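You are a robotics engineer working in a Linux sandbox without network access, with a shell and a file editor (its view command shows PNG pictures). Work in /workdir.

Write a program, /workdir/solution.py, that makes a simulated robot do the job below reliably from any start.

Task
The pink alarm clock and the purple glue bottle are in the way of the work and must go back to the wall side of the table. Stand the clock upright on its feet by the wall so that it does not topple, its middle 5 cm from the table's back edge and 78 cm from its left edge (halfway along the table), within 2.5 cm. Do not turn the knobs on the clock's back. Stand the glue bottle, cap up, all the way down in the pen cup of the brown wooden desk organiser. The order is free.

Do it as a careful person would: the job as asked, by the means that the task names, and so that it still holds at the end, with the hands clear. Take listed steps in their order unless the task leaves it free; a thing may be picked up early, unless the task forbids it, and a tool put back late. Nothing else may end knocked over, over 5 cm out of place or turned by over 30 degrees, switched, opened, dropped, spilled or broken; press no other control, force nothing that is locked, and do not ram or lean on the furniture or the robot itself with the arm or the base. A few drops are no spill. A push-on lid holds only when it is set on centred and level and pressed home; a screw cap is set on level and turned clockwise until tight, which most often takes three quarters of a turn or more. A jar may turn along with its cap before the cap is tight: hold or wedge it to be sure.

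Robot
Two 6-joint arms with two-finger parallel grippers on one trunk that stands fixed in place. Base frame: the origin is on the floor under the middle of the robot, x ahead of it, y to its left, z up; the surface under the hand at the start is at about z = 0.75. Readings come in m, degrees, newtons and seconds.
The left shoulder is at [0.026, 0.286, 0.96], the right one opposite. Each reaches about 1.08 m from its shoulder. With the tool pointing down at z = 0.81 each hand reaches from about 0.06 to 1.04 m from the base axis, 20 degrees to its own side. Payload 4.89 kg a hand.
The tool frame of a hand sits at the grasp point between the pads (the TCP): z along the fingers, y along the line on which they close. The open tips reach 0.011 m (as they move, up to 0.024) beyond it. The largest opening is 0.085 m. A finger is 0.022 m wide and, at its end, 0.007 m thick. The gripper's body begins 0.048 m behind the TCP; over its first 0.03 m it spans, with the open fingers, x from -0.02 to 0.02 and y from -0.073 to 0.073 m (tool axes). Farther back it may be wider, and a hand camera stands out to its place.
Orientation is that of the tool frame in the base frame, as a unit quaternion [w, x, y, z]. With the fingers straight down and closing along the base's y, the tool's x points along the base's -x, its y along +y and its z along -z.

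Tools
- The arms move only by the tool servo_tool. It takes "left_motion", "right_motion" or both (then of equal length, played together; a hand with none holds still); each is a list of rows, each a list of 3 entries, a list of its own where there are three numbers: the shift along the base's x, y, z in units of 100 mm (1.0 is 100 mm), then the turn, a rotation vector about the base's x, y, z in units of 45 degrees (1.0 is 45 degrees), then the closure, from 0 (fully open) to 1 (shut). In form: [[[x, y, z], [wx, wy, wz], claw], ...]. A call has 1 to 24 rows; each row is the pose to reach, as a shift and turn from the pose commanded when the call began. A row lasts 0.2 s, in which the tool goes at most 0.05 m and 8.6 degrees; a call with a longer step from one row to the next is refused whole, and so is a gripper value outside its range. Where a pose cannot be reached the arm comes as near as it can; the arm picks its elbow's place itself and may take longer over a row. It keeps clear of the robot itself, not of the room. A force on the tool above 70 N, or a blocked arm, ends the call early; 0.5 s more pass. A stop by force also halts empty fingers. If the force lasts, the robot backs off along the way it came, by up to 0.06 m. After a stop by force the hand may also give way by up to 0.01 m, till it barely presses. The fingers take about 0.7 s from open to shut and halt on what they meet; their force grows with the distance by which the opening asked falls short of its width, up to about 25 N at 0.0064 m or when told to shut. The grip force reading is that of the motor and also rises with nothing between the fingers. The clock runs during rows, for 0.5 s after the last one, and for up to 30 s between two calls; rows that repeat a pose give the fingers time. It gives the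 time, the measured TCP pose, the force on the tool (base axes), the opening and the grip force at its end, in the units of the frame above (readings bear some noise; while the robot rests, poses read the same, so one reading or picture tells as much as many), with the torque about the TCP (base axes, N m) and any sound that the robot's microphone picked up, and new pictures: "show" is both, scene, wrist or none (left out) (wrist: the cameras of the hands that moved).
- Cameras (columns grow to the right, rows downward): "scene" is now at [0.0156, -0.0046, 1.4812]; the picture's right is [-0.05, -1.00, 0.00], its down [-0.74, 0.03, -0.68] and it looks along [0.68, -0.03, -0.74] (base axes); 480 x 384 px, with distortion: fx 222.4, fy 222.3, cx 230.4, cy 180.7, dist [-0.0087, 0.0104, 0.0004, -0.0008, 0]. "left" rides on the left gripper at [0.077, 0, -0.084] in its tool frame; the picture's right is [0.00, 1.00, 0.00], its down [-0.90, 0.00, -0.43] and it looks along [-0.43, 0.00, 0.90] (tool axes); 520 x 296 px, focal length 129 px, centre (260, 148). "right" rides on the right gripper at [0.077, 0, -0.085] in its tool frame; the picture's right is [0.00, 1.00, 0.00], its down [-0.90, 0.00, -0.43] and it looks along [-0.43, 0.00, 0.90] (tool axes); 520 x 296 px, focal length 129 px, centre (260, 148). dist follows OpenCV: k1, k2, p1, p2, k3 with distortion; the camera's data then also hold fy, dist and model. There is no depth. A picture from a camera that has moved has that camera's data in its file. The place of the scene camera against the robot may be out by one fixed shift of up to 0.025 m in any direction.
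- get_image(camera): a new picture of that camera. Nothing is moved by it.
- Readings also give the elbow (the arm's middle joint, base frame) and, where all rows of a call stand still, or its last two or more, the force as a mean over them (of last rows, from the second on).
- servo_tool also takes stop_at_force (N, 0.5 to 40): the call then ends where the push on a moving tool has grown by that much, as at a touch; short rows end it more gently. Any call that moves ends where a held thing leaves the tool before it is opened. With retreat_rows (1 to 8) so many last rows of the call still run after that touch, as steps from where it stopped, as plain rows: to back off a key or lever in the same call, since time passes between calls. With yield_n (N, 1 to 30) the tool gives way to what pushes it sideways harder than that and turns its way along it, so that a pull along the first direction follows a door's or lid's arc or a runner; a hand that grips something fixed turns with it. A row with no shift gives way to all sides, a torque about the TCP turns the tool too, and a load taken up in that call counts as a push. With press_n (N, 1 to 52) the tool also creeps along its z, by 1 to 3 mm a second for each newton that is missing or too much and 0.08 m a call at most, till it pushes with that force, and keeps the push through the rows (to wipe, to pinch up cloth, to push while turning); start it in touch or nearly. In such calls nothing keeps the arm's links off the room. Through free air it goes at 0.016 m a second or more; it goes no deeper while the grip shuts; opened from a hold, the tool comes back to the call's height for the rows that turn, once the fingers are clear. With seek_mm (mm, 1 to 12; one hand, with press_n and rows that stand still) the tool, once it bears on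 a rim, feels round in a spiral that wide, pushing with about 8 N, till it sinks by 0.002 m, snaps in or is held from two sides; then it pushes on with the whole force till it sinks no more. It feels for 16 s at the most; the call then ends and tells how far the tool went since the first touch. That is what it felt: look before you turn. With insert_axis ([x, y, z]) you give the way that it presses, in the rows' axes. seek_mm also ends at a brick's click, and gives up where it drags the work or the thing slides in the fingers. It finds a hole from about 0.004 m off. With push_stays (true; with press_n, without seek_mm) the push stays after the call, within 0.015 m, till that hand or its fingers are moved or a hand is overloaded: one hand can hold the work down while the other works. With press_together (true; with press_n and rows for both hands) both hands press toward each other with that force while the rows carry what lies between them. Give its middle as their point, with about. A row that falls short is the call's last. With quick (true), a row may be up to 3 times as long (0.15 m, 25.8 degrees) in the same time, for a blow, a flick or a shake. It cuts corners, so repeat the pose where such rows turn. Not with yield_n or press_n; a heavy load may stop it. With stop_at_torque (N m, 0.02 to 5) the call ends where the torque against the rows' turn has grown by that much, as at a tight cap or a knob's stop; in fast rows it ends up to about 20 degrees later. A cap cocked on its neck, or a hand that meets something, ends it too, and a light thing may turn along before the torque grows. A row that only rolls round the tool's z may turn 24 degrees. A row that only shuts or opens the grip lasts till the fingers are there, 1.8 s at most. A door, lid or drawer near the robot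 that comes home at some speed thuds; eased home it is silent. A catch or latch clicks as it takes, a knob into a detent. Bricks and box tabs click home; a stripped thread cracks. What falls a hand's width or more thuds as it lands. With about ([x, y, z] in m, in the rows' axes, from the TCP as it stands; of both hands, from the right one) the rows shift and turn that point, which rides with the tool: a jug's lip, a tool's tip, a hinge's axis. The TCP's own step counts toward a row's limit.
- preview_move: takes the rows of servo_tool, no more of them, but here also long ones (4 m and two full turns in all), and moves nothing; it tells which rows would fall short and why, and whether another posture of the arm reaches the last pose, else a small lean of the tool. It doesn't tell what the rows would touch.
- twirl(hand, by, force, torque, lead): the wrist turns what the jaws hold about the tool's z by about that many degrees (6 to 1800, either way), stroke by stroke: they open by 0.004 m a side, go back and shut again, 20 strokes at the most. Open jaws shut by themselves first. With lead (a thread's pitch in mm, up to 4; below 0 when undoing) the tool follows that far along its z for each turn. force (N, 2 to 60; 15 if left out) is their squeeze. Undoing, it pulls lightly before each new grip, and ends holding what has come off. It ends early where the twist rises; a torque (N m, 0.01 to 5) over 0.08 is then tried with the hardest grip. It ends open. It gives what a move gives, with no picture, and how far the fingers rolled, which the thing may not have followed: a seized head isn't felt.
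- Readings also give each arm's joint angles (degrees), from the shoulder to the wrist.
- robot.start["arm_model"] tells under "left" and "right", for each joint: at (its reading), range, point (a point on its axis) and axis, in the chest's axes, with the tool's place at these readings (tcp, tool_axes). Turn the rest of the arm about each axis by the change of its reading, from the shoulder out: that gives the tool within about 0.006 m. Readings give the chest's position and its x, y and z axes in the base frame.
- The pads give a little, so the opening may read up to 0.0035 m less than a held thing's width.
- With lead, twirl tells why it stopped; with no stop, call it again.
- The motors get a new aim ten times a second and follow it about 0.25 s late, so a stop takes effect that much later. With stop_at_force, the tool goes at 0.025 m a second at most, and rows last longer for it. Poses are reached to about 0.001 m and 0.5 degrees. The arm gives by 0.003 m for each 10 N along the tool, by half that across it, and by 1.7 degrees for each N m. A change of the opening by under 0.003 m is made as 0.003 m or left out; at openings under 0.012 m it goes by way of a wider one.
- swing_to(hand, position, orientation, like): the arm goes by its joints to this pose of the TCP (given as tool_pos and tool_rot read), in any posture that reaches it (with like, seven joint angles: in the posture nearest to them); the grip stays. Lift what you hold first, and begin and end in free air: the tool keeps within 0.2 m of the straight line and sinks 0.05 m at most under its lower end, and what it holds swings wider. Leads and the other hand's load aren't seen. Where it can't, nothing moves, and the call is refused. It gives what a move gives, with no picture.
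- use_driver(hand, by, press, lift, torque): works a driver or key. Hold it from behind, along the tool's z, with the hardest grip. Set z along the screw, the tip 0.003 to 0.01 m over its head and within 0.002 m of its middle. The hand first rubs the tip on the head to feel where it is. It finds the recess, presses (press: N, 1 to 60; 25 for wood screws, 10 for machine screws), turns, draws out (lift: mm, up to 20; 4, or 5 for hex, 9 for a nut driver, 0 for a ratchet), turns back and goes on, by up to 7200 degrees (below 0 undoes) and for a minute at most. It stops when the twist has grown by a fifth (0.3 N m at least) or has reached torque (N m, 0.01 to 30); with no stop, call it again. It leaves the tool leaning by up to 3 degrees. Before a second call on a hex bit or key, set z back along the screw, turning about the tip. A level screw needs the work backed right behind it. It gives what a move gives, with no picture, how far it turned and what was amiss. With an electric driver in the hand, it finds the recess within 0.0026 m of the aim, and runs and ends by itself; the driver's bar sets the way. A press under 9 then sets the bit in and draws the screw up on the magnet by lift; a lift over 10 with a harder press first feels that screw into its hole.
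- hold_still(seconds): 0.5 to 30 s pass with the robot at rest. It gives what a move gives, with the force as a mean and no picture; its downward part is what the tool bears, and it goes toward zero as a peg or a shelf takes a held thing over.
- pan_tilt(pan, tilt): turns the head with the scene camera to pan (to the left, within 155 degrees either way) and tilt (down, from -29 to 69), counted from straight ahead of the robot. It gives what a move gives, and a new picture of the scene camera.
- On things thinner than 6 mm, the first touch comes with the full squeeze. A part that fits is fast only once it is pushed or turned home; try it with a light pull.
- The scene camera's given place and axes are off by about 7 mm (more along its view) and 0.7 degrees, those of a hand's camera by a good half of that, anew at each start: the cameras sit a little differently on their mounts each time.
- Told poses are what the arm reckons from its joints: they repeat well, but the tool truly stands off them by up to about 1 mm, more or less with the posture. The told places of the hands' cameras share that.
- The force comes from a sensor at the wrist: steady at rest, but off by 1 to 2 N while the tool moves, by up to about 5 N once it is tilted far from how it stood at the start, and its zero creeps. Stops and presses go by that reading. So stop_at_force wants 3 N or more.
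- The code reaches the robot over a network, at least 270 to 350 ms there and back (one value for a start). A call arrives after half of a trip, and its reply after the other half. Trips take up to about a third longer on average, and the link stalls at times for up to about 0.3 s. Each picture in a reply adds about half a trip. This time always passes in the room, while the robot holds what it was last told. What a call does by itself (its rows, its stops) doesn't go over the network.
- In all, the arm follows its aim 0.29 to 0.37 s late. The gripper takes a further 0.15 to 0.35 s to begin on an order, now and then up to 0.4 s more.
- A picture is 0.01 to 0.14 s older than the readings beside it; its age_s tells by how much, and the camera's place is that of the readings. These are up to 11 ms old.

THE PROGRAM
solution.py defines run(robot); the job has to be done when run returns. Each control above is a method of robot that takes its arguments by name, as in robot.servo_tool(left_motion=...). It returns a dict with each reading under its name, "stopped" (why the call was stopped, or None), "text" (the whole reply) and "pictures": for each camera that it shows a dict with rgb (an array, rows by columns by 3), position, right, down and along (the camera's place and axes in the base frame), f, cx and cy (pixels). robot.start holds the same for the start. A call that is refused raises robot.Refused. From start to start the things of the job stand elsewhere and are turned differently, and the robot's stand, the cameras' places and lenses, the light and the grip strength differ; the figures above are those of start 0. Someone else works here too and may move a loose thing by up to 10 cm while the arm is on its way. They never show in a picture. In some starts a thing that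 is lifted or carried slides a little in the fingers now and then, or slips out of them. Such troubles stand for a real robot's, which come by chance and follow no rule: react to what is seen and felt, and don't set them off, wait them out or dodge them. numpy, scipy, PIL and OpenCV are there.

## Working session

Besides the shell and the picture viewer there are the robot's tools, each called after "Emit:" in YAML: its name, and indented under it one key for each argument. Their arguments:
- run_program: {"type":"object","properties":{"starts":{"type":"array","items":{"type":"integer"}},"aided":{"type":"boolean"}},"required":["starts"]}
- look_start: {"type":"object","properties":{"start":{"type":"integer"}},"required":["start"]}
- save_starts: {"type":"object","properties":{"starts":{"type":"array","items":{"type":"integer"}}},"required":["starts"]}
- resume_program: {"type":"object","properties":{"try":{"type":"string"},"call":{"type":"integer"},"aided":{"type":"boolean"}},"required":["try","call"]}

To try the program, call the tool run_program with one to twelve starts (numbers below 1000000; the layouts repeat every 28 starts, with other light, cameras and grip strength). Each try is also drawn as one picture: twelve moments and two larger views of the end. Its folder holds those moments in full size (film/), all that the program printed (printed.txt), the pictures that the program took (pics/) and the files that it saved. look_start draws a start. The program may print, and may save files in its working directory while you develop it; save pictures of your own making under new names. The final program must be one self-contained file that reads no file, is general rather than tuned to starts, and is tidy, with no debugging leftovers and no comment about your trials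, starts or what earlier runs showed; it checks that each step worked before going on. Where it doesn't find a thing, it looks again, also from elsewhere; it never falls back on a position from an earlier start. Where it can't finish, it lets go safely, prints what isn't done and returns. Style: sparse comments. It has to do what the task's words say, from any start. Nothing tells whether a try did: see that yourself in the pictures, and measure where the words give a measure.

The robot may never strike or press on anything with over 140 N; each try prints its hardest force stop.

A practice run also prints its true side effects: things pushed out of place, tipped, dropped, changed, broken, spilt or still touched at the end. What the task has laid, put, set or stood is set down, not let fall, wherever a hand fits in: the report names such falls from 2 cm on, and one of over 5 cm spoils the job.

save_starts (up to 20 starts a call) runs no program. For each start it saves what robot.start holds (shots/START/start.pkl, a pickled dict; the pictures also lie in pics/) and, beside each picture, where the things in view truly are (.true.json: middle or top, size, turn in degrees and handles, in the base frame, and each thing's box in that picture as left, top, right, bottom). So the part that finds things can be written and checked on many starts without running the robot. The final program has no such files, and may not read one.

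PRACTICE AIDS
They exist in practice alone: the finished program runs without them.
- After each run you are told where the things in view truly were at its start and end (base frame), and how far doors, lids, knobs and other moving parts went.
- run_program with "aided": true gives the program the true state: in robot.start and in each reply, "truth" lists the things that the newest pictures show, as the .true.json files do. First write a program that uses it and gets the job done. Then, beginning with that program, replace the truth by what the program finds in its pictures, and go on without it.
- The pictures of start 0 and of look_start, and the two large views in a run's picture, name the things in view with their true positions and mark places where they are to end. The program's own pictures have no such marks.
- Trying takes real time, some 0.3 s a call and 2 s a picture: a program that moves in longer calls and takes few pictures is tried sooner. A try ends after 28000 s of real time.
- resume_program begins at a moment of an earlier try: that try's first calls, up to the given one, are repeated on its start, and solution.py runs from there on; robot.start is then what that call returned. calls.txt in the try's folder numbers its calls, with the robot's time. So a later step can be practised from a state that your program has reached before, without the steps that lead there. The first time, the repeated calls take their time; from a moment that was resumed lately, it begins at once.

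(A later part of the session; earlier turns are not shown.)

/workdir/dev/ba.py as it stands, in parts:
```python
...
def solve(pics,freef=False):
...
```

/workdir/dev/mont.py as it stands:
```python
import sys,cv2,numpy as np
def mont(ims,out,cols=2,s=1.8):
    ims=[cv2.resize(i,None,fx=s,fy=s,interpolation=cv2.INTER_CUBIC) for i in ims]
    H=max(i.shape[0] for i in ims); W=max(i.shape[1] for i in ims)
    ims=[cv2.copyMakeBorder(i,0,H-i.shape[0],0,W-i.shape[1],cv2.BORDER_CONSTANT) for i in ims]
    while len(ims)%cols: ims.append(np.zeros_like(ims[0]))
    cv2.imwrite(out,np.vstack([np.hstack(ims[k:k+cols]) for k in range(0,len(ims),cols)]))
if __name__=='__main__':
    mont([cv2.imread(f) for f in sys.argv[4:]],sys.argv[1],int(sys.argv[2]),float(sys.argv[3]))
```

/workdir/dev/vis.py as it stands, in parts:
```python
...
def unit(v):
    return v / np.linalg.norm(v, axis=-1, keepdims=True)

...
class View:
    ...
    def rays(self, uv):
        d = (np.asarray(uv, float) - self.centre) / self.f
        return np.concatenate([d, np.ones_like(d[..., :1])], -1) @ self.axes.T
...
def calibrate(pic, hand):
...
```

```bash
cd /workdir; d=$(ls -d runs/*_start4 | tail -1); echo $d; grep -v "pen cup" $d/notes.txt | sed 's/ rot / r/; s/\[[-0-9., ]*, 0.0, [-0-9.]*, [-0-9.]*, [-0-9.]*, [-0-9.]*\]//' | uniq | cut -c1-220
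```

```text
runs/006_start4
move left [0.55 0.5  1.1 ] err [-0.0002  0.0005  0.0004] r0.2 None  [0.2, -0.5, 0.6]
move right [0.351 0.111 1.015] err [-0.0005  0.0002  0.    ] r0.4 None  [0.3, 0.8, 0.2]
move right [0.351 0.111 0.915] err [ 0.0002 -0.0004  0.0007] r0.3 None  [0.3, 0.2, 1.1]
    alarm clock [0.46, -0.091, 0.821] -90.0 0
    glue bottle [0.392, 0.139, 0.818] -168.0 0
move right [0.351 0.111 0.915] err [ 0.0003 -0.0005 -0.0006] r0.3 None  [0.4, 0.0, 0.7]
    alarm clock [0.46, -0.091, 0.821] -90.0 0
    glue bottle [0.392, 0.139, 0.818] -168.0 0
move right [0.351 0.111 0.915] err [ 0.0001  0.0005 -0.0004] r0.2 None  [-0.2, 0.2, 1.0]
    alarm clock [0.46, -0.091, 0.821] -90.0 0
    glue bottle [0.392, 0.139, 0.818] -168.0 0
move right [0.387 0.136 0.872] err [-0.0004 -0.0001  0.0002] r0.3 None  [-0.1, 0.2, 0.8]
    alarm clock [0.46, -0.091, 0.821] -90.0 0
    glue bottle [0.392, 0.139, 0.818] -168.0 0
grip right 1.0 0.0296 43.8 [0.0, 0.4, 0.7]
    alarm clock [0.46, -0.091, 0.821] -90.0 0
    glue bottle [0.392, 0.139, 0.819] -168.0 0
move right [0.387 0.136 1.042] err [-0.0001  0.0003  0.0007] r0.4 None  [0.2, 0.0, -0.6]
    alarm clock [0.46, -0.091, 0.821] -90.0 0
    glue bottle [0.392, 0.14, 0.989] -168.0 0
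move right [ 0.9   -0.129  1.04 ] err [ 0.0001 -0.0005 -0.0001] r0.6 None  [-0.2, -0.2, -0.5]
    alarm clock [0.46, -0.091, 0.821] -90.0 0
    glue bottle [0.907, -0.129, 0.986] 158.0 1
move right [ 0.96  -0.129  1.02 ] err [ 0.0005  0.0002 -0.0001] r0.4 None  [-0.3, -0.5, 0.0]
    alarm clock [0.46, -0.091, 0.821] -90.0 0
    glue bottle [0.967, -0.129, 0.966] 158.0 0
move right [ 0.96  -0.129  0.975] err [-0.      0.     -0.0003] r0.4 None  [0.5, 0.0, 0.2]
    alarm clock [0.46, -0.091, 0.821] -90.0 0
    glue bottle [0.967, -0.129, 0.921] 158.0 1
move right [ 0.96  -0.129  0.945] err [ 0.0001 -0.0003  0.0004] r0.3 None  [0.1, 0.1, 0.3]
    alarm clock [0.46, -0.091, 0.821] -90.0 0
    glue bottle [0.967, -0.129, 0.892] 158.0 0
move right [ 0.96  -0.129  0.915] err [0.0003 0.0009 0.0004] r0.4 None  [-0.5, -0.3, 0.0]
    alarm clock [0.46, -0.091, 0.821] -90.0 0
    glue bottle [0.967, -0.128, 0.862] 158.0 1
move right [ 0.96  -0.129  0.895] err [-0.0012 -0.0003  0.0008] r0.3 None  [-0.8, 0.6, 3.4]
    alarm clock [0.46, -0.091, 0.821] -90.0 0
    glue bottle [0.965, -0.129, 0.842] 158.0 0
move right [ 0.96  -0.129  0.88 ] err [ 0.0005  0.0003 -0.001 ] r0.3 None  [-1.0, 1.1, 1.2]
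    alarm clock [0.46, -0.091, 0.821] -90.0 0
    glue bottle [0.967, -0.129, 0.825] 158.0 0
move right [ 0.96  -0.129  0.867] err [0.0003 0.0001 0.01  ] r0.3 stopped in row 2 (right hand): the force on the tool changed by as much as was asked; the commanded pose now lies on the row's line, as far along as the t
    alarm clock [0.46, -0.091, 0.821] -90.0 0
    glue bottle [0.967, -0.129, 0.824] 158.0 0
grip right 0.5 0.0432 0.0 [-0.2, -0.3, 0.4]
    alarm clock [0.46, -0.091, 0.821] -90.0 0
    glue bottle [0.967, -0.126, 0.822] 158.0 0
move right [ 0.911 -0.129  0.927] err [ 0.0002  0.0002 -0.0007] r0.5 None  [0.3, -0.1, -0.2]
    alarm clock [0.46, -0.091, 0.821] -90.0 0
    glue bottle [0.967, -0.126, 0.822] 158.0 0
move right [ 0.6 -0.4  1.1] err [-0.0002  0.0002 -0.0003] r0.5 None  [0.0, 0.2, 0.1]
grip right 0 0.0851 0.1 [0.4, 0.4, 0.4]
move left [ 0.397 -0.091  0.979] err [-0.0004 -0.0004 -0.0004] r0.3 None  [1.0, 0.2, 0.3]
move left [ 0.405 -0.091  0.853] err [-0.      0.0004  0.0004] r0.3 None  [0.2, -0.5, 0.4]
    alarm clock [0.46, -0.091, 0.821] -90.0 0
    glue bottle [0.967, -0.126, 0.822] 158.0 0
move left [ 0.405 -0.091  0.853] err [-0.0001  0.0005 -0.0003] r0.3 None  [0.9, -0.1, 0.2]
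    alarm clock [0.46, -0.091, 0.821] -90.0 0
    glue bottle [0.967, -0.126, 0.822] 158.0 0
move left [ 0.405 -0.091  0.853] err [ 0.0001 -0.0005 -0.0003] r0.2 None  [0.8, 0.4, 0.0]
    alarm clock [0.46, -0.091, 0.821] -90.0 0
    glue bottle [0.967, -0.126, 0.822] 158.0 0
move left [ 0.451 -0.091  0.814] err [0.0004 0.     0.0003] r0.4 None  [0.3, -0.1, 0.3]
    alarm clock [0.46, -0.091, 0.821] -90.0 0
    glue bottle [0.967, -0.126, 0.822] 158.0 0
grip left 1.0 0.0813 43.2 [0.1, -0.2, 0.0]
    alarm clock [0.46, -0.092, 0.821] -90.0 0
    glue bottle [0.967, -0.126, 0.822] 158.0 0
move left [ 0.451 -0.091  0.934] err [ 0.0004 -0.0002  0.    ] r0.3 None  [0.3, -0.4, -2.5]
    alarm clock [0.461, -0.092, 0.941] -91.0 0
    glue bottle [0.967, -0.126, 0.822] 158.0 0
move left [0.894 0.128 0.934] err [ 0.0001  0.0007 -0.0001] r0.2 None  [0.0, -0.1, -2.0]
    alarm clock [0.904, 0.128, 0.94] -90.0 0
    glue bottle [0.967, -0.126, 0.822] 158.0 0
move left [0.944 0.128 0.914] err [-0.0003 -0.0009  0.    ] r0.2 None  [0.2, 0.2, -1.4]
    alarm clock [0.953, 0.127, 0.921] -90.0 0
    glue bottle [0.967, -0.126, 0.822] 158.0 0
move left [0.944 0.128 0.874] err [0.0005 0.0001 0.0003] r0.2 None  [0.9, -0.6, -1.5]
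    alarm clock [0.954, 0.128, 0.881] -90.0 0
    glue bottle [0.967, -0.126, 0.822] 158.0 0
move left [0.944 0.128 0.844] err [-0.0005  0.     -0.0004] r0.5 None  [1.1, -0.5, -2.1]
    alarm clock [0.953, 0.127, 0.85] -90.0 1
    glue bottle [0.967, -0.126, 0.822] 158.0 0
move left [0.944 0.128 0.824] err [-0.0002 -0.0005 -0.0002] r0.6 None  [0.7, 0.2, -2.1]
    alarm clock [0.954, 0.127, 0.831] -90.0 0
    glue bottle [0.967, -0.126, 0.822] 158.0 0
move left [0.944 0.128 0.808] err [0.0002 0.0009 0.0069] r0.2 stopped in row 2 (left hand): the force on the tool changed by as much as was asked; the commanded pose now lies on the row's line, as far along as the tool g
    alarm clock [0.954, 0.128, 0.822] -90.0 0
    glue bottle [0.967, -0.126, 0.822] 158.0 0
grip left 0 0.0851 0.1 [0.3, -0.3, 0.2]
    alarm clock [0.954, 0.128, 0.821] -90.0 0
    glue bottle [0.967, -0.126, 0.822] 158.0 0
move left [0.891 0.129 0.86 ] err [ 0.0001 -0.0003  0.    ] r0.4 None  [1.3, -0.8, -0.4]
    alarm clock [0.954, 0.128, 0.821] -90.0 0
    glue bottle [0.967, -0.126, 0.822] 158.0 0
move left [0.6 0.3 1.1] err [-0.0001 -0.0002  0.0001] r0.6 None  [0.7, 0.4, -0.2]
```

View /workdir/runs/006_start4/film.png

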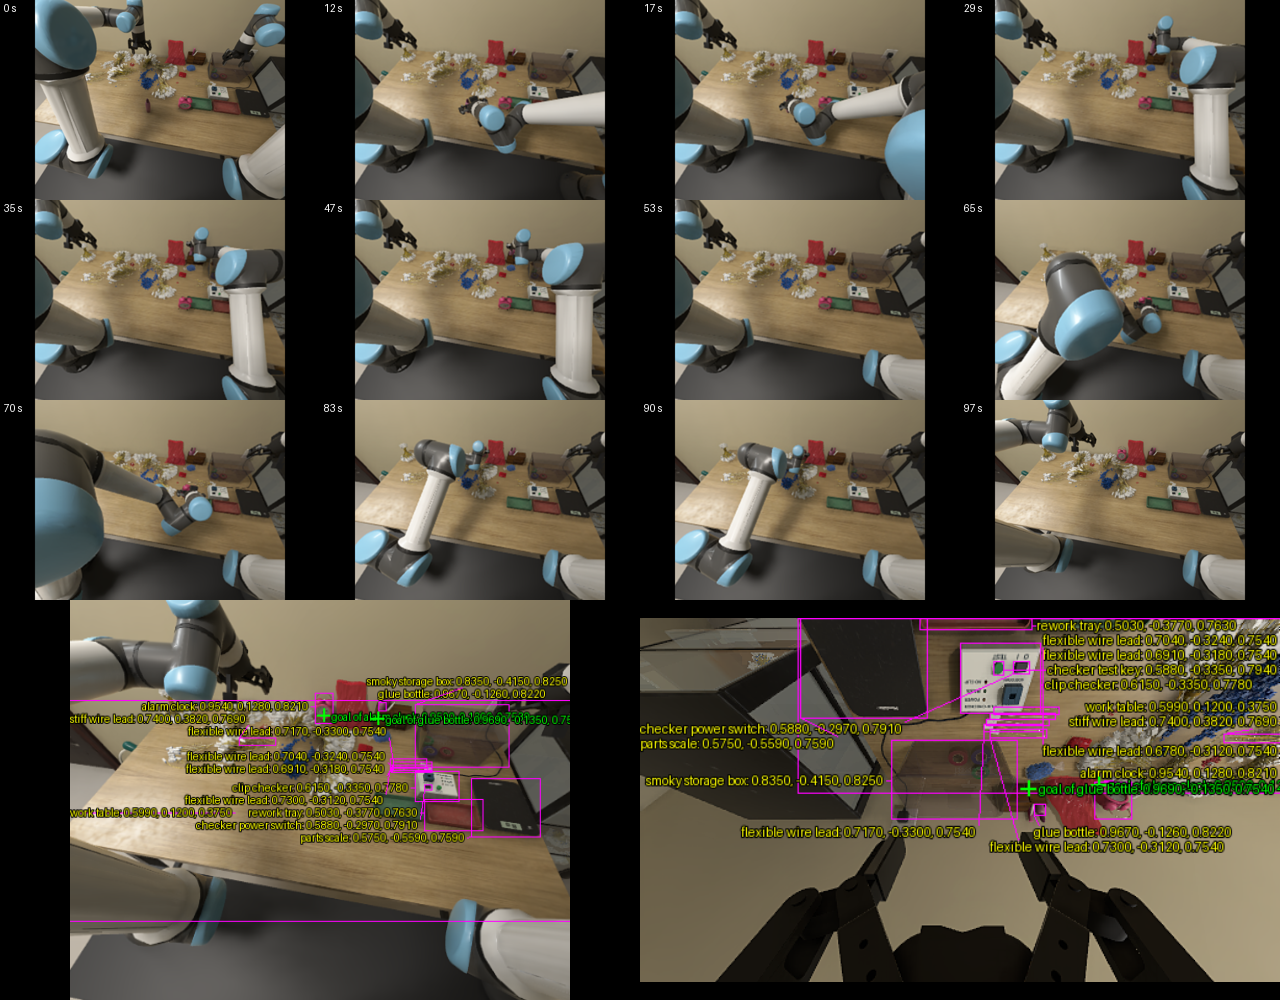

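```bash
cd /workdir; python3 - <<'E'
import pickle,sys
sys.path.insert(0,'dev')
from mont import *
L=pickle.load(open('runs/006_start4/log.pkl','rb'))
print(len(L))
mont([L[i][1]['rgb'][:,60:460,::-1] for i in (2,4,5,6,7,8,11,13,15,18,19,21,22,23,26,29)],'/tmp/a.png',4,1.15)
E
grep stopped runs/006_start4/notes.txt | cut -c60-; grep -n "pen cup" runs/006_start4/notes.txt | uniq -f1
```

```text
30
] rot 0.3 stopped in row 2 (right hand): the force on the tool changed by as much as was asked; the commanded pose now lies on the row's line, as far along as the tool got [12.0, 59.2, 0.0, 61.3, 164.8, 98.6, 8.8] [-0.5, 0.6, 0.0]
t 0.2 stopped in row 2 (left hand): the force on the tool changed by as much as was asked; the commanded pose now lies on the row's line, as far along as the tool got [12.4, 63.8, 0.0, 66.6, 179.9, 99.3, 8.1] [0.6, -0.5, 0.0]
6:    organiser pen cup [0.966, -0.134, 0.754] -90.0 None
54:    organiser pen cup [0.966, -0.134, 0.755] -90.0 None
58:    organiser pen cup [0.969, -0.134, 0.754] -91.0 None
62:    organiser pen cup [0.969, -0.135, 0.754] -91.0 None
```

View /tmp/a.png

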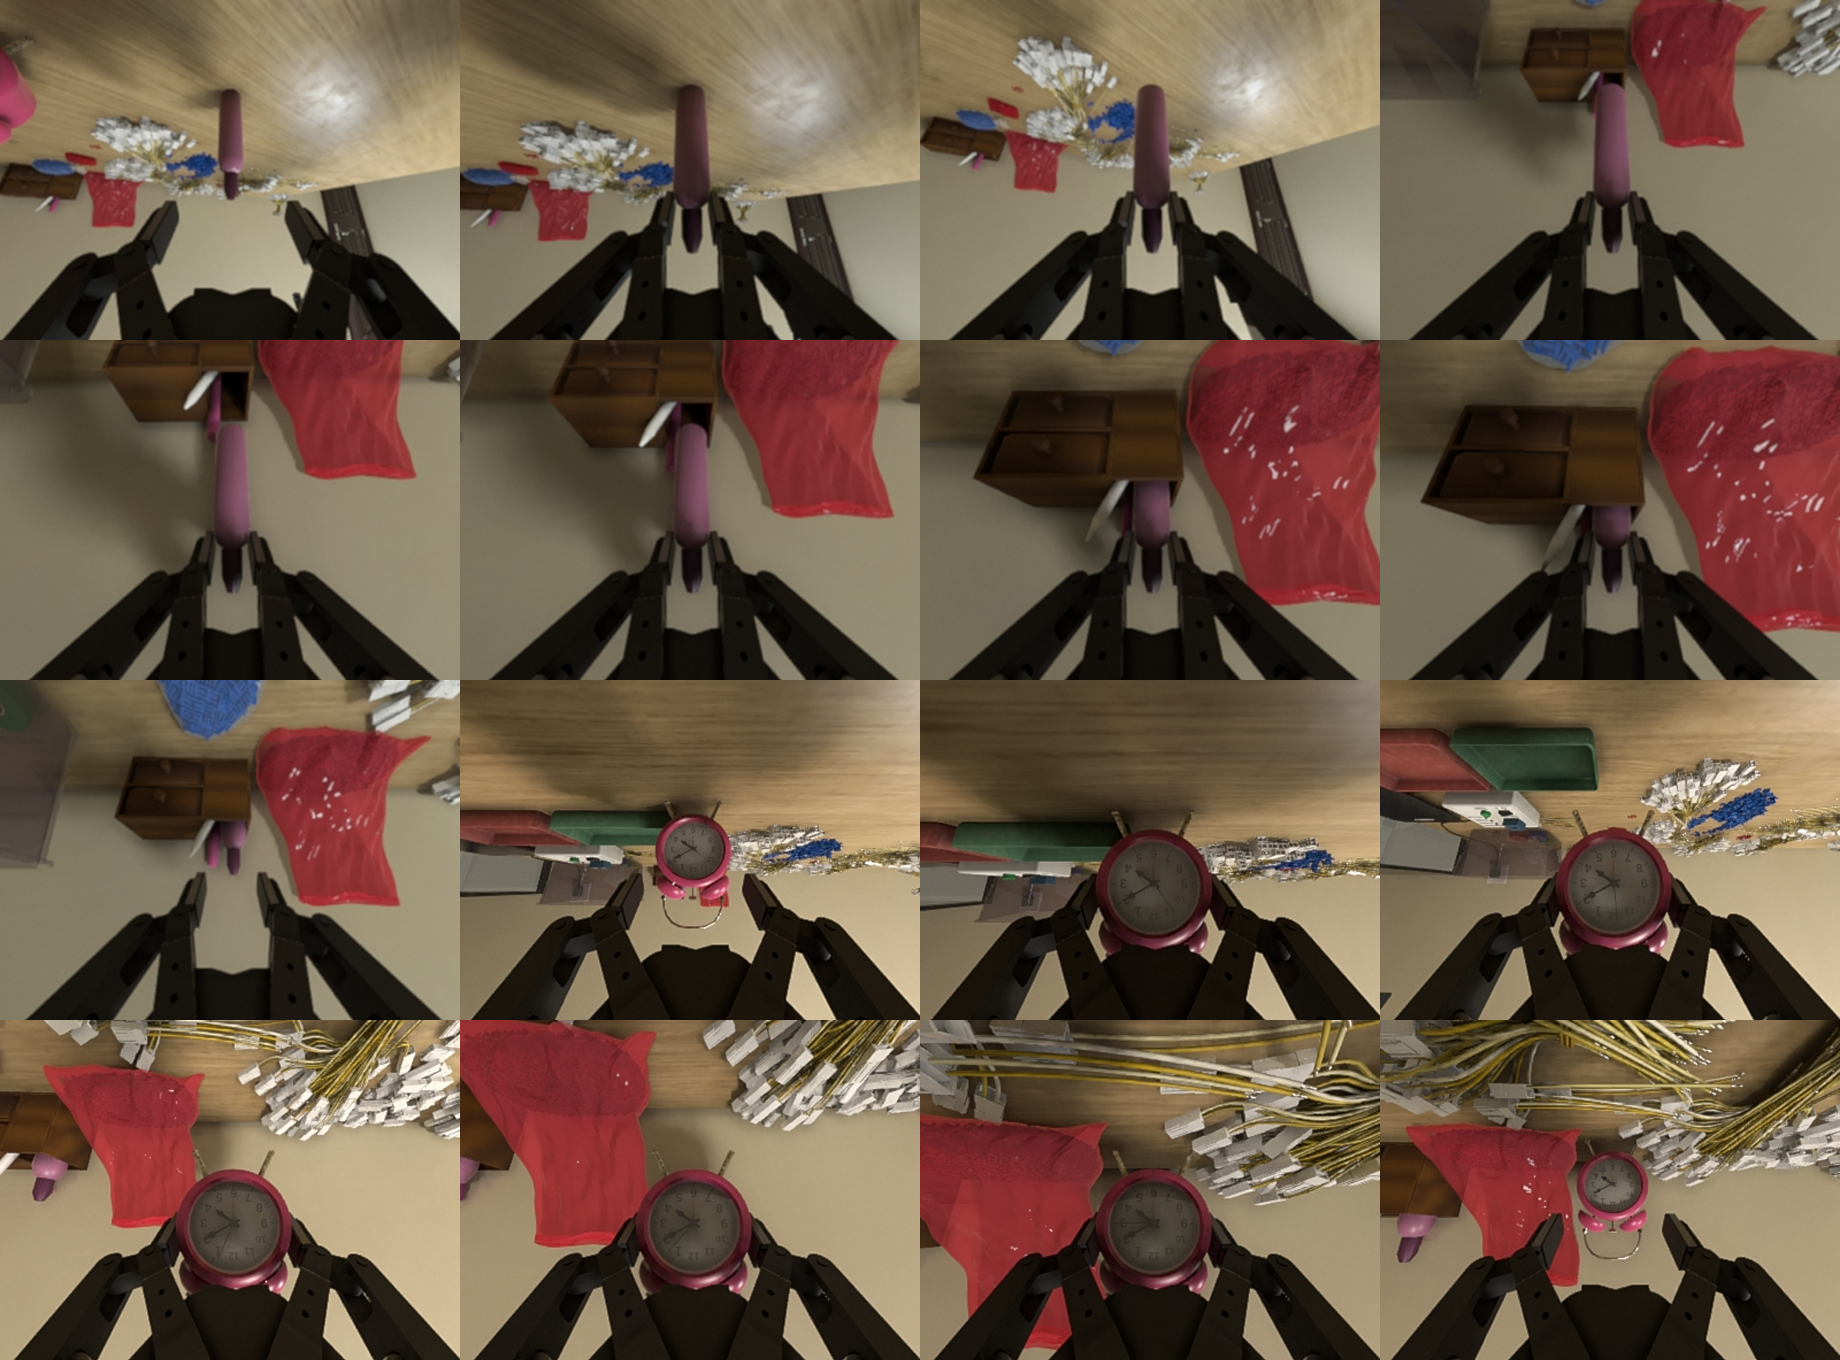

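```bash
cd /workdir; cat > dev/m3.py <<'E'
import sys; sys.path[:0]=['dev','.']
from meas import *
L=pickle.load(open('runs/004_start4/log.pkl','rb'))
L5=pickle.load(open('runs/005_start4/log.pkl','rb'))
F={h:calibrate([l[1] for l in L5 if l[0]==h][10],h)[0] for h in('left','right')}
V=[View(l[1],F.get(l[0])) for l in L]
def tri(obs):
    A=np.zeros((3,3));b=np.zeros(3)
    for v,uv in obs:
        d=unit(v.rays(np.array(uv)/1.8-0.22));Q=np.eye(3)-np.outer(d,d);A+=Q;b+=Q@v.pos
    return np.round(np.linalg.solve(A,b)-[.966,-.134,0],4)
print('white tip',tri([(V[7],(421,286)),(V[8],(1341-936,268)),(V[9],(411,908-533)),(V[10],(1350-936,798-533)),(V[11],(128,286)),(V[12],(951-936,280)),(V[13],(57,850-533))]))
print('pink top',tri([(V[7],(452,305)),(V[8],(1383-936,291)),(V[9],(451,905-533)),(V[10],(1387-936,830-533)),(V[11],(192,306)),(V[12],(1049-936,308)),(V[13],(154,855-533))]))
print('front right top',tri([(V[7],(334,237)),(V[8],(1224-936,206)),(V[9],(289,836-533)),(V[10],(1258-936,756-533)),(V[11],(78,242))]))
print('front left top',tri([(V[7],(501,238)),(V[8],(1446-936,206)),(V[9],(513,837-533)),(V[10],(1441-936,755-533))]))
print('back left top',tri([(V[7],(496,277)),(V[8],(1439-936,257)),(V[9],(503,853-533)),(V[10],(1434-936,806-533)),(V[11],(272,282)),(V[12],(1158-936,281)),(V[13],(235,817-533))]))
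print('front bottom right',tri([(V[7],(362,184)),(V[8],(1268-936,136)),(V[9],(324,730-533)),(V[10],(1295-936,714-533)),(V[11],(134,196))]))
def line(obs):
    N=[];d=[]
    for v,a,b in obs:
        n=unit(np.cross(v.rays(np.array(a)/1.8-.22),v.rays(np.array(b)/1.8-.22)));N.append(n);d.append(n@v.pos)
    N=np.array(N);d=np.array(d)
    return [np.round(np.linalg.lstsq(N[:,:2],d-N[:,2]*z,rcond=None)[0]-[.966,-.134],4) for z in (.80,.84,.86,.88)]
print('white',line([(V[9],(411,908-533),(445,840-533)),(V[10],(1350-936,798-533),(1390-936,759-533)),(V[12],(951-936,280),(1062-936,236)),(V[13],(57,850-533),(122,793-533))]))
print('pink',line([(V[9],(451,905-533),(454,840-533)),(V[10],(1387-936,830-533),(1392-936,770-533)),(V[12],(1049-936,308),(1118-936,254)),(V[13],(154,855-533),(183,800-533))]))
E
python3 dev/m3.py
```

```text
white tip [-0.019  -0.0384  0.8849]
pink top [ 0.0158 -0.0156  0.8824]
front right top [-0.0285 -0.1208  0.841 ]
front left top [-0.0276  0.028   0.842 ]
back left top [0.028  0.0284 0.8422]
front bottom right [-0.0412 -0.1105  0.7735]
white [array([-0.0195,  0.0014]), array([-0.02  , -0.0167]), array([-0.0203, -0.0257]), array([-0.0206, -0.0348])]
pink [array([ 0.0134, -0.0138]), array([ 0.014 , -0.0144]), array([ 0.0144, -0.0147]), array([ 0.0147, -0.015 ])]
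```

Emit:
run_program:
  starts: [0,1,2,3,5,6,7,8]
  aided: true

```text
start 0: the program ran to its end; ended at 94 s after 64 calls; force stops 0; side effects: none; picture: runs/007_start0/film.png
truly, at the start (base frame, m): alarm clock middle [0.51, -0.241, 0.821], turned -90.0 degrees; work table middle [0.648, -0.03, 0.375], turned -90.0 degrees; glue bottle middle [0.293, 0.082, 0.818], turned -15.0 degrees; organiser pen cup top [1.016, -0.284, 0.754], turned -90.0 degrees; flexible wire lead middle [0.591, -0.014, 0.754], turned 80.0 degrees; checker power switch middle [0.638, -0.447, 0.791], turned to -12.0 degrees (shut -12.0, open 12.0); stiff wire lead middle [0.79, 0.232, 0.769], turned -173.0 degrees; checker test key middle [0.638, -0.485, 0.794], slid to -0.0 (shut 0.0, open 0.003); stiff wire lead middle [0.791, 0.246, 0.765], turned 159.0 degrees; alarm switch middle [0.532, -0.236, 0.831], slid to 0.0 (shut 0.0, open 0.009); flexible wire lead middle [0.662, 0.312, 0.754], turned 26.0 degrees; stiff wire lead middle [0.745, 0.29, 0.77], turned -11.0 degrees; stiff wire lead middle [0.765, 0.271, 0.766], turned -35.0 degrees; clock time knob middle [0.533, -0.257, 0.813], turned to -0.0 degrees (shut 0.0, open 360.0); stiff wire lead middle [0.777, 0.286, 0.772], turned -168.0 degrees; stiff wire lead middle [0.757, 0.299, 0.77], turned -167.0 degrees
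truly, at the end (base frame, m): alarm clock middle [1.003, -0.023, 0.821], turned -90.0 degrees; work table middle [0.648, -0.03, 0.375], turned -90.0 degrees; glue bottle middle [1.018, -0.277, 0.822], turned -55.0 degrees; organiser pen cup top [1.016, -0.284, 0.754], turned -90.0 degrees; checker power switch middle [0.638, -0.447, 0.791], turned to -12.0 degrees (shut -12.0, open 12.0); pass tray middle [0.553, -0.347, 0.763], turned -90.0 degrees; finished wire lead middle [0.63, 0.542, 0.762], turned 8.0 degrees; flexible wire lead middle [0.625, -0.141, 0.783], turned 122.0 degrees; finished wire lead middle [0.643, 0.529, 0.756], turned -9.0 degrees; checker test key middle [0.638, -0.485, 0.794], slid to -0.0 (shut 0.0, open 0.003); finished wire lead middle [0.63, 0.554, 0.754], turned 5.0 degrees; finished wire lead middle [0.68, 0.55, 0.767], turned -170.0 degrees; finished wire lead middle [0.625, 0.581, 0.755], turned 81.0 degrees; finished wire lead middle [0.645, 0.559, 0.754], turned 25.0 degrees; flexible wire lead middle [0.651, -0.14, 0.775], turned 135.0 degrees; finished wire lead middle [0.675, 0.517, 0.757], turned -165.0 degrees
truly, parts that move: checker power switch turns from -12 (shut) to 12 (open) degrees: -12 at the start, -12 to -12 on the way, -12 at the end; checker test key slides from 0 (shut) to 3 (open) mm: -0 at the start, -0 to -0 on the way, -0 at the end; alarm switch slides from 0 (shut) to 9 (open) mm: 0 at the start, 0 to 0 on the way, 0 at the end; clock time knob turns from 0 (shut) to 360 (open) degrees: -0 at the start, -0 to -0 on the way, 0 at the end; clock alarm knob turns from 0 (shut) to 360 (open) degrees: -0 at the start, -0 to -0 on the way, 0 at the end; organiser upper drawer slides from 0 (shut) to 42 (open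) mm: 0 at the start, 0 to 1.5 on the way, 1.5 at the end; organiser lower drawer slides from 0 (shut) to 42 (open) mm: 0 at the start, 0 to 0.2 on the way, 0.2 at the end

start 1: the program ran to its end; ended at 97 s after 64 calls; force stops 0; side effects: none; picture: runs/007_start1/film.png
truly, at the start (base frame, m): alarm clock middle [0.51, -0.091, 0.821], turned -90.0 degrees; work table middle [0.649, 0.12, 0.375], turned -90.0 degrees; glue bottle middle [0.354, 0.021, 0.818], turned 148.0 degrees; organiser pen cup top [1.016, -0.134, 0.754], turned -90.0 degrees; pass tray middle [0.553, -0.197, 0.763], turned -90.0 degrees; glue bottle cap middle [0.354, 0.021, 0.88], turned 148.0 degrees; checker power switch middle [0.638, -0.297, 0.791], turned to -12.0 degrees (shut -12.0, open 12.0); checker test key middle [0.638, -0.335, 0.794], slid to -0.0 (shut 0.0, open 0.003); flexible wire lead middle [0.591, 0.137, 0.754], turned 80.0 degrees; banded lead hank middle [0.661, 0.042, 0.769], turned -90.0 degrees; clip checker middle [0.665, -0.335, 0.778], turned -90.0 degrees; flexible wire lead middle [0.625, 0.01, 0.783], turned 122.0 degrees; rework tray middle [0.553, -0.377, 0.763], turned -90.0 degrees; flexible wire lead middle [0.651, 0.01, 0.775], turned 135.0 degrees; flexible wire lead middle [0.741, -0.318, 0.754], turned 179.0 degrees; flexible wire lead middle [0.754, -0.324, 0.754], turned 177.0 degrees
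truly, at the end (base frame, m): alarm clock middle [1.003, 0.128, 0.821], turned -90.0 degrees; work table middle [0.649, 0.12, 0.375], turned -90.0 degrees; glue bottle middle [1.016, -0.129, 0.822], turned 119.0 degrees; organiser pen cup top [1.016, -0.134, 0.754], turned -90.0 degrees; checker test key middle [0.638, -0.335, 0.794], slid to -0.0 (shut 0.0, open 0.003); checker power switch middle [0.638, -0.297, 0.791], turned to -12.0 degrees (shut -12.0, open 12.0); clip checker middle [0.665, -0.335, 0.778], turned -90.0 degrees; rework tray middle [0.553, -0.377, 0.763], turned -90.0 degrees; parts scale middle [0.625, -0.559, 0.759], turned -90.0 degrees; flexible wire lead middle [0.728, -0.312, 0.754], turned -178.0 degrees; flexible wire lead middle [0.741, -0.318, 0.754], turned 179.0 degrees; flexible wire lead middle [0.591, 0.137, 0.754], turned 80.0 degrees; flexible wire lead middle [0.754, -0.324, 0.754], turned 177.0 degrees; flexible wire lead middle [0.662, 0.462, 0.754], turned 26.0 degrees; flexible wire lead middle [0.767, -0.33, 0.754], turned 175.0 degrees; stiff wire lead middle [0.745, 0.44, 0.77], turned -11.0 degrees
truly, parts that move: checker power switch turns from -12 (shut) to 12 (open) degrees: -12 at the start, -12 to -12 on the way, -12 at the end; checker test key slides from 0 (shut) to 3 (open) mm: -0 at the start, -0 to -0 on the way, -0 at the end; organiser upper drawer slides from 0 (shut) to 42 (open) mm: 0 at the start, 0 to 1 on the way, 1 at the end; organiser lower drawer slides from 0 (shut) to 42 (open) mm: 0 at the start, 0 to 0 on the way, 0 at the end

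start 2: the program ran to its end; ended at 93 s after 64 calls; force stops 0; side effects: none; picture: runs/007_start2/film.png
truly, at the start (base frame, m): alarm clock middle [0.46, -0.091, 0.821], turned -90.0 degrees; work table middle [0.599, 0.12, 0.375], turned -90.0 degrees; glue bottle middle [0.328, -0.082, 0.818], turned -136.0 degrees; organiser pen cup top [0.966, -0.134, 0.754], turned -90.0 degrees; checker test key middle [0.588, -0.335, 0.794], slid to -0.0 (shut 0.0, open 0.003); checker power switch middle [0.588, -0.297, 0.791], turned to -12.0 degrees (shut -12.0, open 12.0); clip checker middle [0.615, -0.335, 0.778], turned -90.0 degrees; flexible wire lead middle [0.691, -0.318, 0.754], turned 179.0 degrees; flexible wire lead middle [0.678, -0.312, 0.754], turned -178.0 degrees; flexible wire lead middle [0.704, -0.324, 0.754], turned 177.0 degrees; flexible wire lead middle [0.717, -0.33, 0.754], turned 175.0 degrees; smoky storage box middle [0.835, -0.415, 0.825], turned -90.0 degrees; flexible wire lead middle [0.73, -0.312, 0.754], turned 173.0 degrees; insulating tape roll middle [0.805, -0.407, 0.763], turned -90.0 degrees; insulating tape roll middle [0.8, -0.34, 0.763], turned -90.0 degrees; rework tray middle [0.503, -0.377, 0.763], turned -90.0 degrees
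truly, at the end (base frame, m): alarm clock middle [0.953, 0.129, 0.821], turned -90.0 degrees; work table middle [0.599, 0.12, 0.375], turned -90.0 degrees; glue bottle middle [0.966, -0.129, 0.822], turned -164.0 degrees; organiser pen cup top [0.966, -0.134, 0.754], turned -90.0 degrees; checker test key middle [0.588, -0.335, 0.794], slid to -0.0 (shut 0.0, open 0.003); checker power switch middle [0.588, -0.297, 0.791], turned to -12.0 degrees (shut -12.0, open 12.0); clip checker middle [0.615, -0.335, 0.778], turned -90.0 degrees; rework tray middle [0.503, -0.377, 0.763], turned -90.0 degrees; flexible wire lead middle [0.678, -0.312, 0.754], turned -178.0 degrees; flexible wire lead middle [0.691, -0.318, 0.754], turned 179.0 degrees; flexible wire lead middle [0.704, -0.324, 0.754], turned 177.0 degrees; flexible wire lead middle [0.717, -0.33, 0.754], turned 175.0 degrees; parts scale middle [0.575, -0.559, 0.759], turned -90.0 degrees; smoky storage box middle [0.835, -0.415, 0.825], turned -90.0 degrees; stiff wire lead middle [0.74, 0.382, 0.769], turned -173.0 degrees; flexible wire lead middle [0.73, -0.312, 0.754], turned 173.0 degrees
truly, parts that move: checker test key slides from 0 (shut) to 3 (open) mm: -0 at the start, -0 to -0 on the way, -0 at the end; checker power switch turns from -12 (shut) to 12 (open) degrees: -12 at the start, -12 to -12 on the way, -12 at the end; alarm switch slides from 0 (shut) to 9 (open) mm: 0 at the start, 0 to 0 on the way, 0 at the end; clock time knob turns from 0 (shut) to 360 (open) degrees: -0 at the start, -0 to -0 on the way, -0 at the end; clock alarm knob turns from 0 (shut) to 360 (open) degrees: -0 at the start, -0 to -0 on the way, -0 at the end; organiser upper drawer slides from 0 (shut) to 42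 (open) mm: 0 at the start, 0 to 1 on the way, 1 at the end; organiser lower drawer slides from 0 (shut) to 42 (open) mm: 0 at the start, 0 to 0.1 on the way, 0.1 at the end

start 3: the program ran to its end; ended at 98 s after 66 calls; force stops 0; side effects: none; picture: runs/007_start3/film.png
truly, at the start (base frame, m): alarm clock middle [0.46, -0.141, 0.821], turned -90.0 degrees; work table middle [0.599, 0.07, 0.375], turned -90.0 degrees; glue bottle middle [0.423, 0.136, 0.818], turned 127.0 degrees; organiser pen cup top [0.966, -0.184, 0.754], turned -90.0 degrees; checker power switch middle [0.588, -0.347, 0.791], turned to -12.0 degrees (shut -12.0, open 12.0); checker test key middle [0.588, -0.385, 0.794], slid to -0.0 (shut 0.0, open 0.003); alarm switch middle [0.482, -0.136, 0.831], slid to 0.0 (shut 0.0, open 0.009); clock time knob middle [0.483, -0.157, 0.813], turned to -0.0 degrees (shut 0.0, open 360.0); clip checker middle [0.615, -0.385, 0.778], turned -90.0 degrees; pass tray middle [0.503, -0.247, 0.763], turned -90.0 degrees; clock alarm knob middle [0.483, -0.125, 0.813], turned to -0.0 degrees (shut 0.0, open 360.0); flexible wire lead middle [0.678, -0.362, 0.754], turned -178.0 degrees; flexible wire lead middle [0.691, -0.368, 0.754], turned 179.0 degrees; flexible wire lead middle [0.704, -0.374, 0.754], turned 177.0 degrees; flexible wire lead middle [0.73, -0.362, 0.754], turned 173.0 degrees; flexible wire lead middle [0.717, -0.38, 0.754], turned 175.0 degrees
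truly, at the end (base frame, m): alarm clock middle [0.949, 0.077, 0.821], turned -92.0 degrees; work table middle [0.599, 0.07, 0.375], turned -90.0 degrees; glue bottle middle [0.424, 0.137, 0.818], turned 127.0 degrees; organiser pen cup top [0.968, -0.191, 0.754], turned -91.0 degrees; checker test key middle [0.588, -0.385, 0.794], slid to -0.0 (shut 0.0, open 0.003); checker power switch middle [0.588, -0.347, 0.791], turned to -12.0 degrees (shut -12.0, open 12.0); glue bottle cap middle [0.424, 0.137, 0.88], turned 127.0 degrees; clip checker middle [0.615, -0.385, 0.778], turned -90.0 degrees; retainer clip middle [0.589, 0.169, 0.771], turned 23.0 degrees; flexible wire lead middle [0.678, -0.362, 0.754], turned -178.0 degrees; rework tray middle [0.503, -0.427, 0.763], turned -90.0 degrees; flexible wire lead middle [0.691, -0.368, 0.754], turned 179.0 degrees; stiff wire lead middle [0.695, 0.39, 0.77], turned -11.0 degrees; flexible wire lead middle [0.704, -0.374, 0.754], turned 177.0 degrees; stiff wire lead middle [0.694, 0.416, 0.775], turned -179.0 degrees; flexible wire lead middle [0.612, 0.412, 0.754], turned 26.0 degrees
truly, parts that move: checker power switch turns from -12 (shut) to 12 (open) degrees: -12 at the start, -12 to -12 on the way, -12 at the end; checker test key slides from 0 (shut) to 3 (open) mm: -0 at the start, -0 to -0 on the way, -0 at the end; alarm switch slides from 0 (shut) to 9 (open) mm: 0 at the start, 0 to 0 on the way, 0 at the end; clock time knob turns from 0 (shut) to 360 (open) degrees: -0 at the start, -0 to -0 on the way, -0 at the end; clock alarm knob turns from 0 (shut) to 360 (open) degrees: -0 at the start, -0 to -0 on the way, -0 at the end; organiser upper drawer slides from 0 (shut) to 42 (open) mm: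 0 at the start, 0 to 0.1 on the way, 0.1 at the end; organiser lower drawer slides from 0 (shut) to 42 (open) mm: 0 at the start, 0 to 0 on the way, 0 at the end

start 5: the program ran to its end; ended at 96 s after 66 calls; force stops 0; side effects: alarm clock tipped; alarm clock was let fall 4 cm into its place; picture: runs/007_start5/film.png
truly, at the start (base frame, m): alarm clock middle [0.46, -0.091, 0.821], turned -90.0 degrees; work table middle [0.599, 0.12, 0.375], turned -90.0 degrees; glue bottle middle [0.27, -0.063, 0.818], turned 150.0 degrees; organiser pen cup top [0.966, -0.134, 0.754], turned -90.0 degrees; checker test key middle [0.588, -0.335, 0.794], slid to -0.0 (shut 0.0, open 0.003); checker power switch middle [0.588, -0.297, 0.791], turned to -12.0 degrees (shut -12.0, open 12.0); clip checker middle [0.615, -0.335, 0.778], turned -90.0 degrees; flexible wire lead middle [0.678, -0.312, 0.754], turned -178.0 degrees; flexible wire lead middle [0.691, -0.318, 0.754], turned 179.0 degrees; flexible wire lead middle [0.704, -0.324, 0.754], turned 177.0 degrees; flexible wire lead middle [0.717, -0.33, 0.754], turned 175.0 degrees; flexible wire lead middle [0.731, -0.312, 0.754], turned 173.0 degrees; smoky storage box middle [0.835, -0.415, 0.825], turned -90.0 degrees; insulating tape roll middle [0.8, -0.34, 0.763], turned -90.0 degrees; insulating tape roll middle [0.805, -0.407, 0.763], turned -90.0 degrees; rework tray middle [0.503, -0.377, 0.763], turned -90.0 degrees
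truly, at the end (base frame, m): alarm clock middle [0.544, -0.095, 0.783], turned -98.0 degrees; work table middle [0.599, 0.12, 0.375], turned -90.0 degrees; glue bottle middle [0.27, -0.063, 0.818], turned 150.0 degrees; organiser pen cup top [0.969, -0.139, 0.754], turned -92.0 degrees; checker test key middle [0.588, -0.335, 0.794], slid to -0.0 (shut 0.0, open 0.003); checker power switch middle [0.588, -0.297, 0.791], turned to -12.0 degrees (shut -12.0, open 12.0); clip checker middle [0.615, -0.335, 0.778], turned -90.0 degrees; rework tray middle [0.503, -0.377, 0.763], turned -90.0 degrees; flexible wire lead middle [0.678, -0.312, 0.754], turned -178.0 degrees; flexible wire lead middle [0.691, -0.318, 0.754], turned 179.0 degrees; flexible wire lead middle [0.704, -0.324, 0.754], turned 177.0 degrees; flexible wire lead middle [0.717, -0.33, 0.754], turned 175.0 degrees; parts scale middle [0.575, -0.559, 0.759], turned -90.0 degrees; smoky storage box middle [0.835, -0.415, 0.825], turned -90.0 degrees; stiff wire lead middle [0.74, 0.382, 0.769], turned -173.0 degrees; flexible wire lead middle [0.731, -0.312, 0.754], turned 173.0 degrees
truly, parts that move: checker test key slides from 0 (shut) to 3 (open) mm: -0 at the start, -0 to -0 on the way, -0 at the end; checker power switch turns from -12 (shut) to 12 (open) degrees: -12 at the start, -12 to -12 on the way, -12 at the end; alarm switch slides from 0 (shut) to 9 (open) mm: 0 at the start, 0 to 0 on the way, 0 at the end; clock alarm knob turns from 0 (shut) to 360 (open) degrees: -0 at the start, -0 to -0 on the way, -0 at the end; clock time knob turns from 0 (shut) to 360 (open) degrees: -0 at the start, -0 to -0 on the way, -0 at the end; organiser upper drawer slides from 0 (shut) to 42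 (open) mm: 0 at the start, 0 to 0.2 on the way, 0.2 at the end; organiser lower drawer slides from 0 (shut) to 42 (open) mm: 0 at the start, 0 to 0.1 on the way, 0.1 at the end

start 6: the program ran to its end; ended at 97 s after 67 calls; force stops 0; side effects: none; picture: runs/007_start6/film.png
truly, at the start (base frame, m): alarm clock middle [0.46, -0.091, 0.821], turned -90.0 degrees; work table middle [0.599, 0.12, 0.375], turned -90.0 degrees; glue bottle middle [0.276, 0.215, 0.818], turned 32.0 degrees; organiser pen cup top [0.966, -0.134, 0.754], turned -90.0 degrees; stiff wire lead middle [0.74, 0.382, 0.769], turned -173.0 degrees; stiff wire lead middle [0.741, 0.396, 0.765], turned 159.0 degrees; stiff wire lead middle [0.695, 0.44, 0.77], turned -11.0 degrees; stiff wire lead middle [0.715, 0.421, 0.766], turned -35.0 degrees; stiff wire lead middle [0.727, 0.436, 0.772], turned -168.0 degrees; stiff wire lead middle [0.707, 0.449, 0.77], turned -167.0 degrees; stiff wire lead middle [0.694, 0.466, 0.775], turned -179.0 degrees; stiff wire lead middle [0.714, 0.438, 0.762], turned 31.0 degrees; stiff wire lead middle [0.695, 0.45, 0.764], turned 18.0 degrees; stiff wire lead middle [0.677, 0.453, 0.763], turned 20.0 degrees; stiff wire lead middle [0.732, 0.453, 0.767], turned -10.0 degrees; stiff wire lead middle [0.745, 0.424, 0.761], turned 7.0 degrees
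truly, at the end (base frame, m): alarm clock middle [0.954, 0.128, 0.821], turned -89.0 degrees; work table middle [0.599, 0.12, 0.375], turned -90.0 degrees; glue bottle middle [0.417, 0.139, 0.818], turned 23.0 degrees; organiser pen cup top [0.969, -0.138, 0.754], turned -91.0 degrees; checker test key middle [0.588, -0.335, 0.794], slid to -0.0 (shut 0.0, open 0.003); checker power switch middle [0.588, -0.297, 0.791], turned to -12.0 degrees (shut -12.0, open 12.0); glue bottle cap middle [0.417, 0.139, 0.88], turned 23.0 degrees; clip checker middle [0.615, -0.335, 0.778], turned -90.0 degrees; rework tray middle [0.503, -0.377, 0.763], turned -90.0 degrees; flexible wire lead middle [0.678, -0.312, 0.754], turned -178.0 degrees; flexible wire lead middle [0.691, -0.318, 0.754], turned 179.0 degrees; flexible wire lead middle [0.704, -0.324, 0.754], turned 177.0 degrees; flexible wire lead middle [0.717, -0.33, 0.754], turned 175.0 degrees; parts scale middle [0.575, -0.559, 0.759], turned -90.0 degrees; smoky storage box middle [0.835, -0.415, 0.825], turned -90.0 degrees; stiff wire lead middle [0.74, 0.382, 0.769], turned -173.0 degrees
truly, parts that move: checker power switch turns from -12 (shut) to 12 (open) degrees: -12 at the start, -12 to -12 on the way, -12 at the end; checker test key slides from 0 (shut) to 3 (open) mm: -0 at the start, -0 to -0 on the way, -0 at the end; organiser upper drawer slides from 0 (shut) to 42 (open) mm: 0 at the start, 0 to 0 on the way, 0 at the end; organiser lower drawer slides from 0 (shut) to 42 (open) mm: 0 at the start, 0 to 0 on the way, -0 at the end

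start 7: the program ran to its end; ended at 98 s after 64 calls; force stops 0; side effects: none; picture: runs/007_start7/film.png
truly, at the start (base frame, m): alarm clock middle [0.46, -0.041, 0.821], turned -90.0 degrees; work table middle [0.599, 0.17, 0.375], turned -90.0 degrees; glue bottle middle [0.38, 0.086, 0.818], turned -32.0 degrees; organiser pen cup top [0.966, -0.084, 0.754], turned -90.0 degrees; checker test key middle [0.588, -0.285, 0.794], slid to -0.0 (shut 0.0, open 0.003); checker power switch middle [0.588, -0.247, 0.791], turned to -12.0 degrees (shut -12.0, open 12.0); clip checker middle [0.615, -0.285, 0.778], turned -90.0 degrees; rework tray middle [0.503, -0.327, 0.763], turned -90.0 degrees; flexible wire lead middle [0.678, -0.262, 0.754], turned -178.0 degrees; pass tray middle [0.503, -0.147, 0.763], turned -90.0 degrees; flexible wire lead middle [0.691, -0.268, 0.754], turned 179.0 degrees; clock time knob middle [0.483, -0.057, 0.813], turned to -0.0 degrees (shut 0.0, open 360.0); alarm switch middle [0.482, -0.036, 0.831], slid to 0.0 (shut 0.0, open 0.009); flexible wire lead middle [0.704, -0.274, 0.754], turned 177.0 degrees; stiff wire lead middle [0.74, 0.432, 0.769], turned -173.0 degrees; flexible wire lead middle [0.717, -0.28, 0.754], turned 175.0 degrees
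truly, at the end (base frame, m): alarm clock middle [0.955, 0.178, 0.821], turned -90.0 degrees; work table middle [0.599, 0.17, 0.375], turned -90.0 degrees; glue bottle middle [0.968, -0.078, 0.822], turned -62.0 degrees; organiser pen cup top [0.967, -0.084, 0.754], turned -90.0 degrees; checker test key middle [0.588, -0.285, 0.794], slid to -0.0 (shut 0.0, open 0.003); checker power switch middle [0.588, -0.247, 0.791], turned to -12.0 degrees (shut -12.0, open 12.0); clip checker middle [0.615, -0.285, 0.778], turned -90.0 degrees; parts scale middle [0.575, -0.509, 0.759], turned -90.0 degrees; rework tray middle [0.503, -0.327, 0.763], turned -90.0 degrees; flexible wire lead middle [0.541, 0.186, 0.754], turned 80.0 degrees; smoky storage box middle [0.835, -0.365, 0.825], turned -90.0 degrees; flexible wire lead middle [0.678, -0.262, 0.754], turned -178.0 degrees; flexible wire lead middle [0.691, -0.268, 0.754], turned 179.0 degrees; flexible wire lead middle [0.704, -0.274, 0.754], turned 177.0 degrees; flexible wire lead middle [0.717, -0.28, 0.754], turned 175.0 degrees; banded lead hank middle [0.611, 0.092, 0.769], turned -90.0 degrees
truly, parts that move: checker test key slides from 0 (shut) to 3 (open) mm: -0 at the start, -0 to -0 on the way, -0 at the end; checker power switch turns from -12 (shut) to 12 (open) degrees: -12 at the start, -12 to -12 on the way, -12 at the end; clock time knob turns from 0 (shut) to 360 (open) degrees: -0 at the start, -0 to -0 on the way, -0 at the end; alarm switch slides from 0 (shut) to 9 (open) mm: 0 at the start, 0 to 0 on the way, 0 at the end; clock alarm knob turns from 0 (shut) to 360 (open) degrees: -0 at the start, -0 to -0 on the way, -0 at the end; organiser upper drawer slides from 0 (shut) to 42 (open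) mm: 0 at the start, 0 to 1 on the way, 1 at the end; organiser lower drawer slides from 0 (shut) to 42 (open) mm: 0 at the start, 0 to 0 on the way, 0 at the end

start 8: the program ran to its end; ended at 93 s after 66 calls; force stops 0; side effects: none; picture: runs/007_start8/film.png
truly, at the start (base frame, m): alarm clock middle [0.46, -0.291, 0.821], turned -90.0 degrees; work table middle [0.599, -0.08, 0.375], turned -90.0 degrees; glue bottle middle [0.314, 0.107, 0.818], turned -147.0 degrees; organiser pen cup top [0.966, -0.334, 0.754], turned -90.0 degrees; pass tray middle [0.503, -0.397, 0.763], turned -90.0 degrees; flexible wire lead middle [0.575, -0.19, 0.783], turned 122.0 degrees; glue bottle cap middle [0.314, 0.107, 0.88], turned -147.0 degrees; checker power switch middle [0.588, -0.497, 0.791], turned to -12.0 degrees (shut -12.0, open 12.0); flexible wire lead middle [0.601, -0.19, 0.775], turned 135.0 degrees; checker test key middle [0.588, -0.535, 0.794], slid to -0.0 (shut 0.0, open 0.003); banded lead hank middle [0.611, -0.158, 0.769], turned -90.0 degrees; clip checker middle [0.615, -0.535, 0.778], turned -90.0 degrees; flexible wire lead middle [0.541, -0.063, 0.754], turned 80.0 degrees; flexible wire lead middle [0.612, 0.262, 0.754], turned 26.0 degrees; rework tray middle [0.503, -0.577, 0.763], turned -90.0 degrees; stiff wire lead middle [0.695, 0.24, 0.77], turned -11.0 degrees
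truly, at the end (base frame, m): alarm clock middle [0.46, -0.291, 0.821], turned -90.0 degrees; work table middle [0.599, -0.08, 0.375], turned -90.0 degrees; glue bottle middle [0.319, 0.108, 0.818], turned -143.0 degrees; organiser pen cup top [0.969, -0.338, 0.754], turned -91.0 degrees; flexible wire lead middle [0.575, -0.19, 0.783], turned 122.0 degrees; finished wire lead middle [0.58, 0.492, 0.762], turned 8.0 degrees; finished wire lead middle [0.63, 0.501, 0.767], turned -170.0 degrees; flexible wire lead middle [0.601, -0.19, 0.775], turned 135.0 degrees; finished wire lead middle [0.575, 0.531, 0.755], turned 81.0 degrees; finished wire lead middle [0.593, 0.479, 0.756], turned -9.0 degrees; finished wire lead middle [0.58, 0.504, 0.754], turned 5.0 degrees; finished wire lead middle [0.595, 0.51, 0.754], turned 25.0 degrees; finished wire lead middle [0.609, 0.52, 0.754], turned 9.0 degrees; finished wire lead middle [0.625, 0.467, 0.757], turned -165.0 degrees; finished wire lead middle [0.624, 0.502, 0.755], turned 112.0 degrees; finished wire lead middle [0.623, 0.532, 0.754], turned 26.0 degrees
truly, parts that move: checker power switch turns from -12 (shut) to 12 (open) degrees: -12 at the start, -12 to -12 on the way, -12 at the end; checker test key slides from 0 (shut) to 3 (open) mm: -0 at the start, -0 to -0 on the way, -0 at the end; organiser upper drawer slides from 0 (shut) to 42 (open) mm: 0 at the start, 0 to 0 on the way, 0 at the end; organiser lower drawer slides from 0 (shut) to 42 (open) mm: 0 at the start, 0 to 0 on the way, 0 at the end
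```

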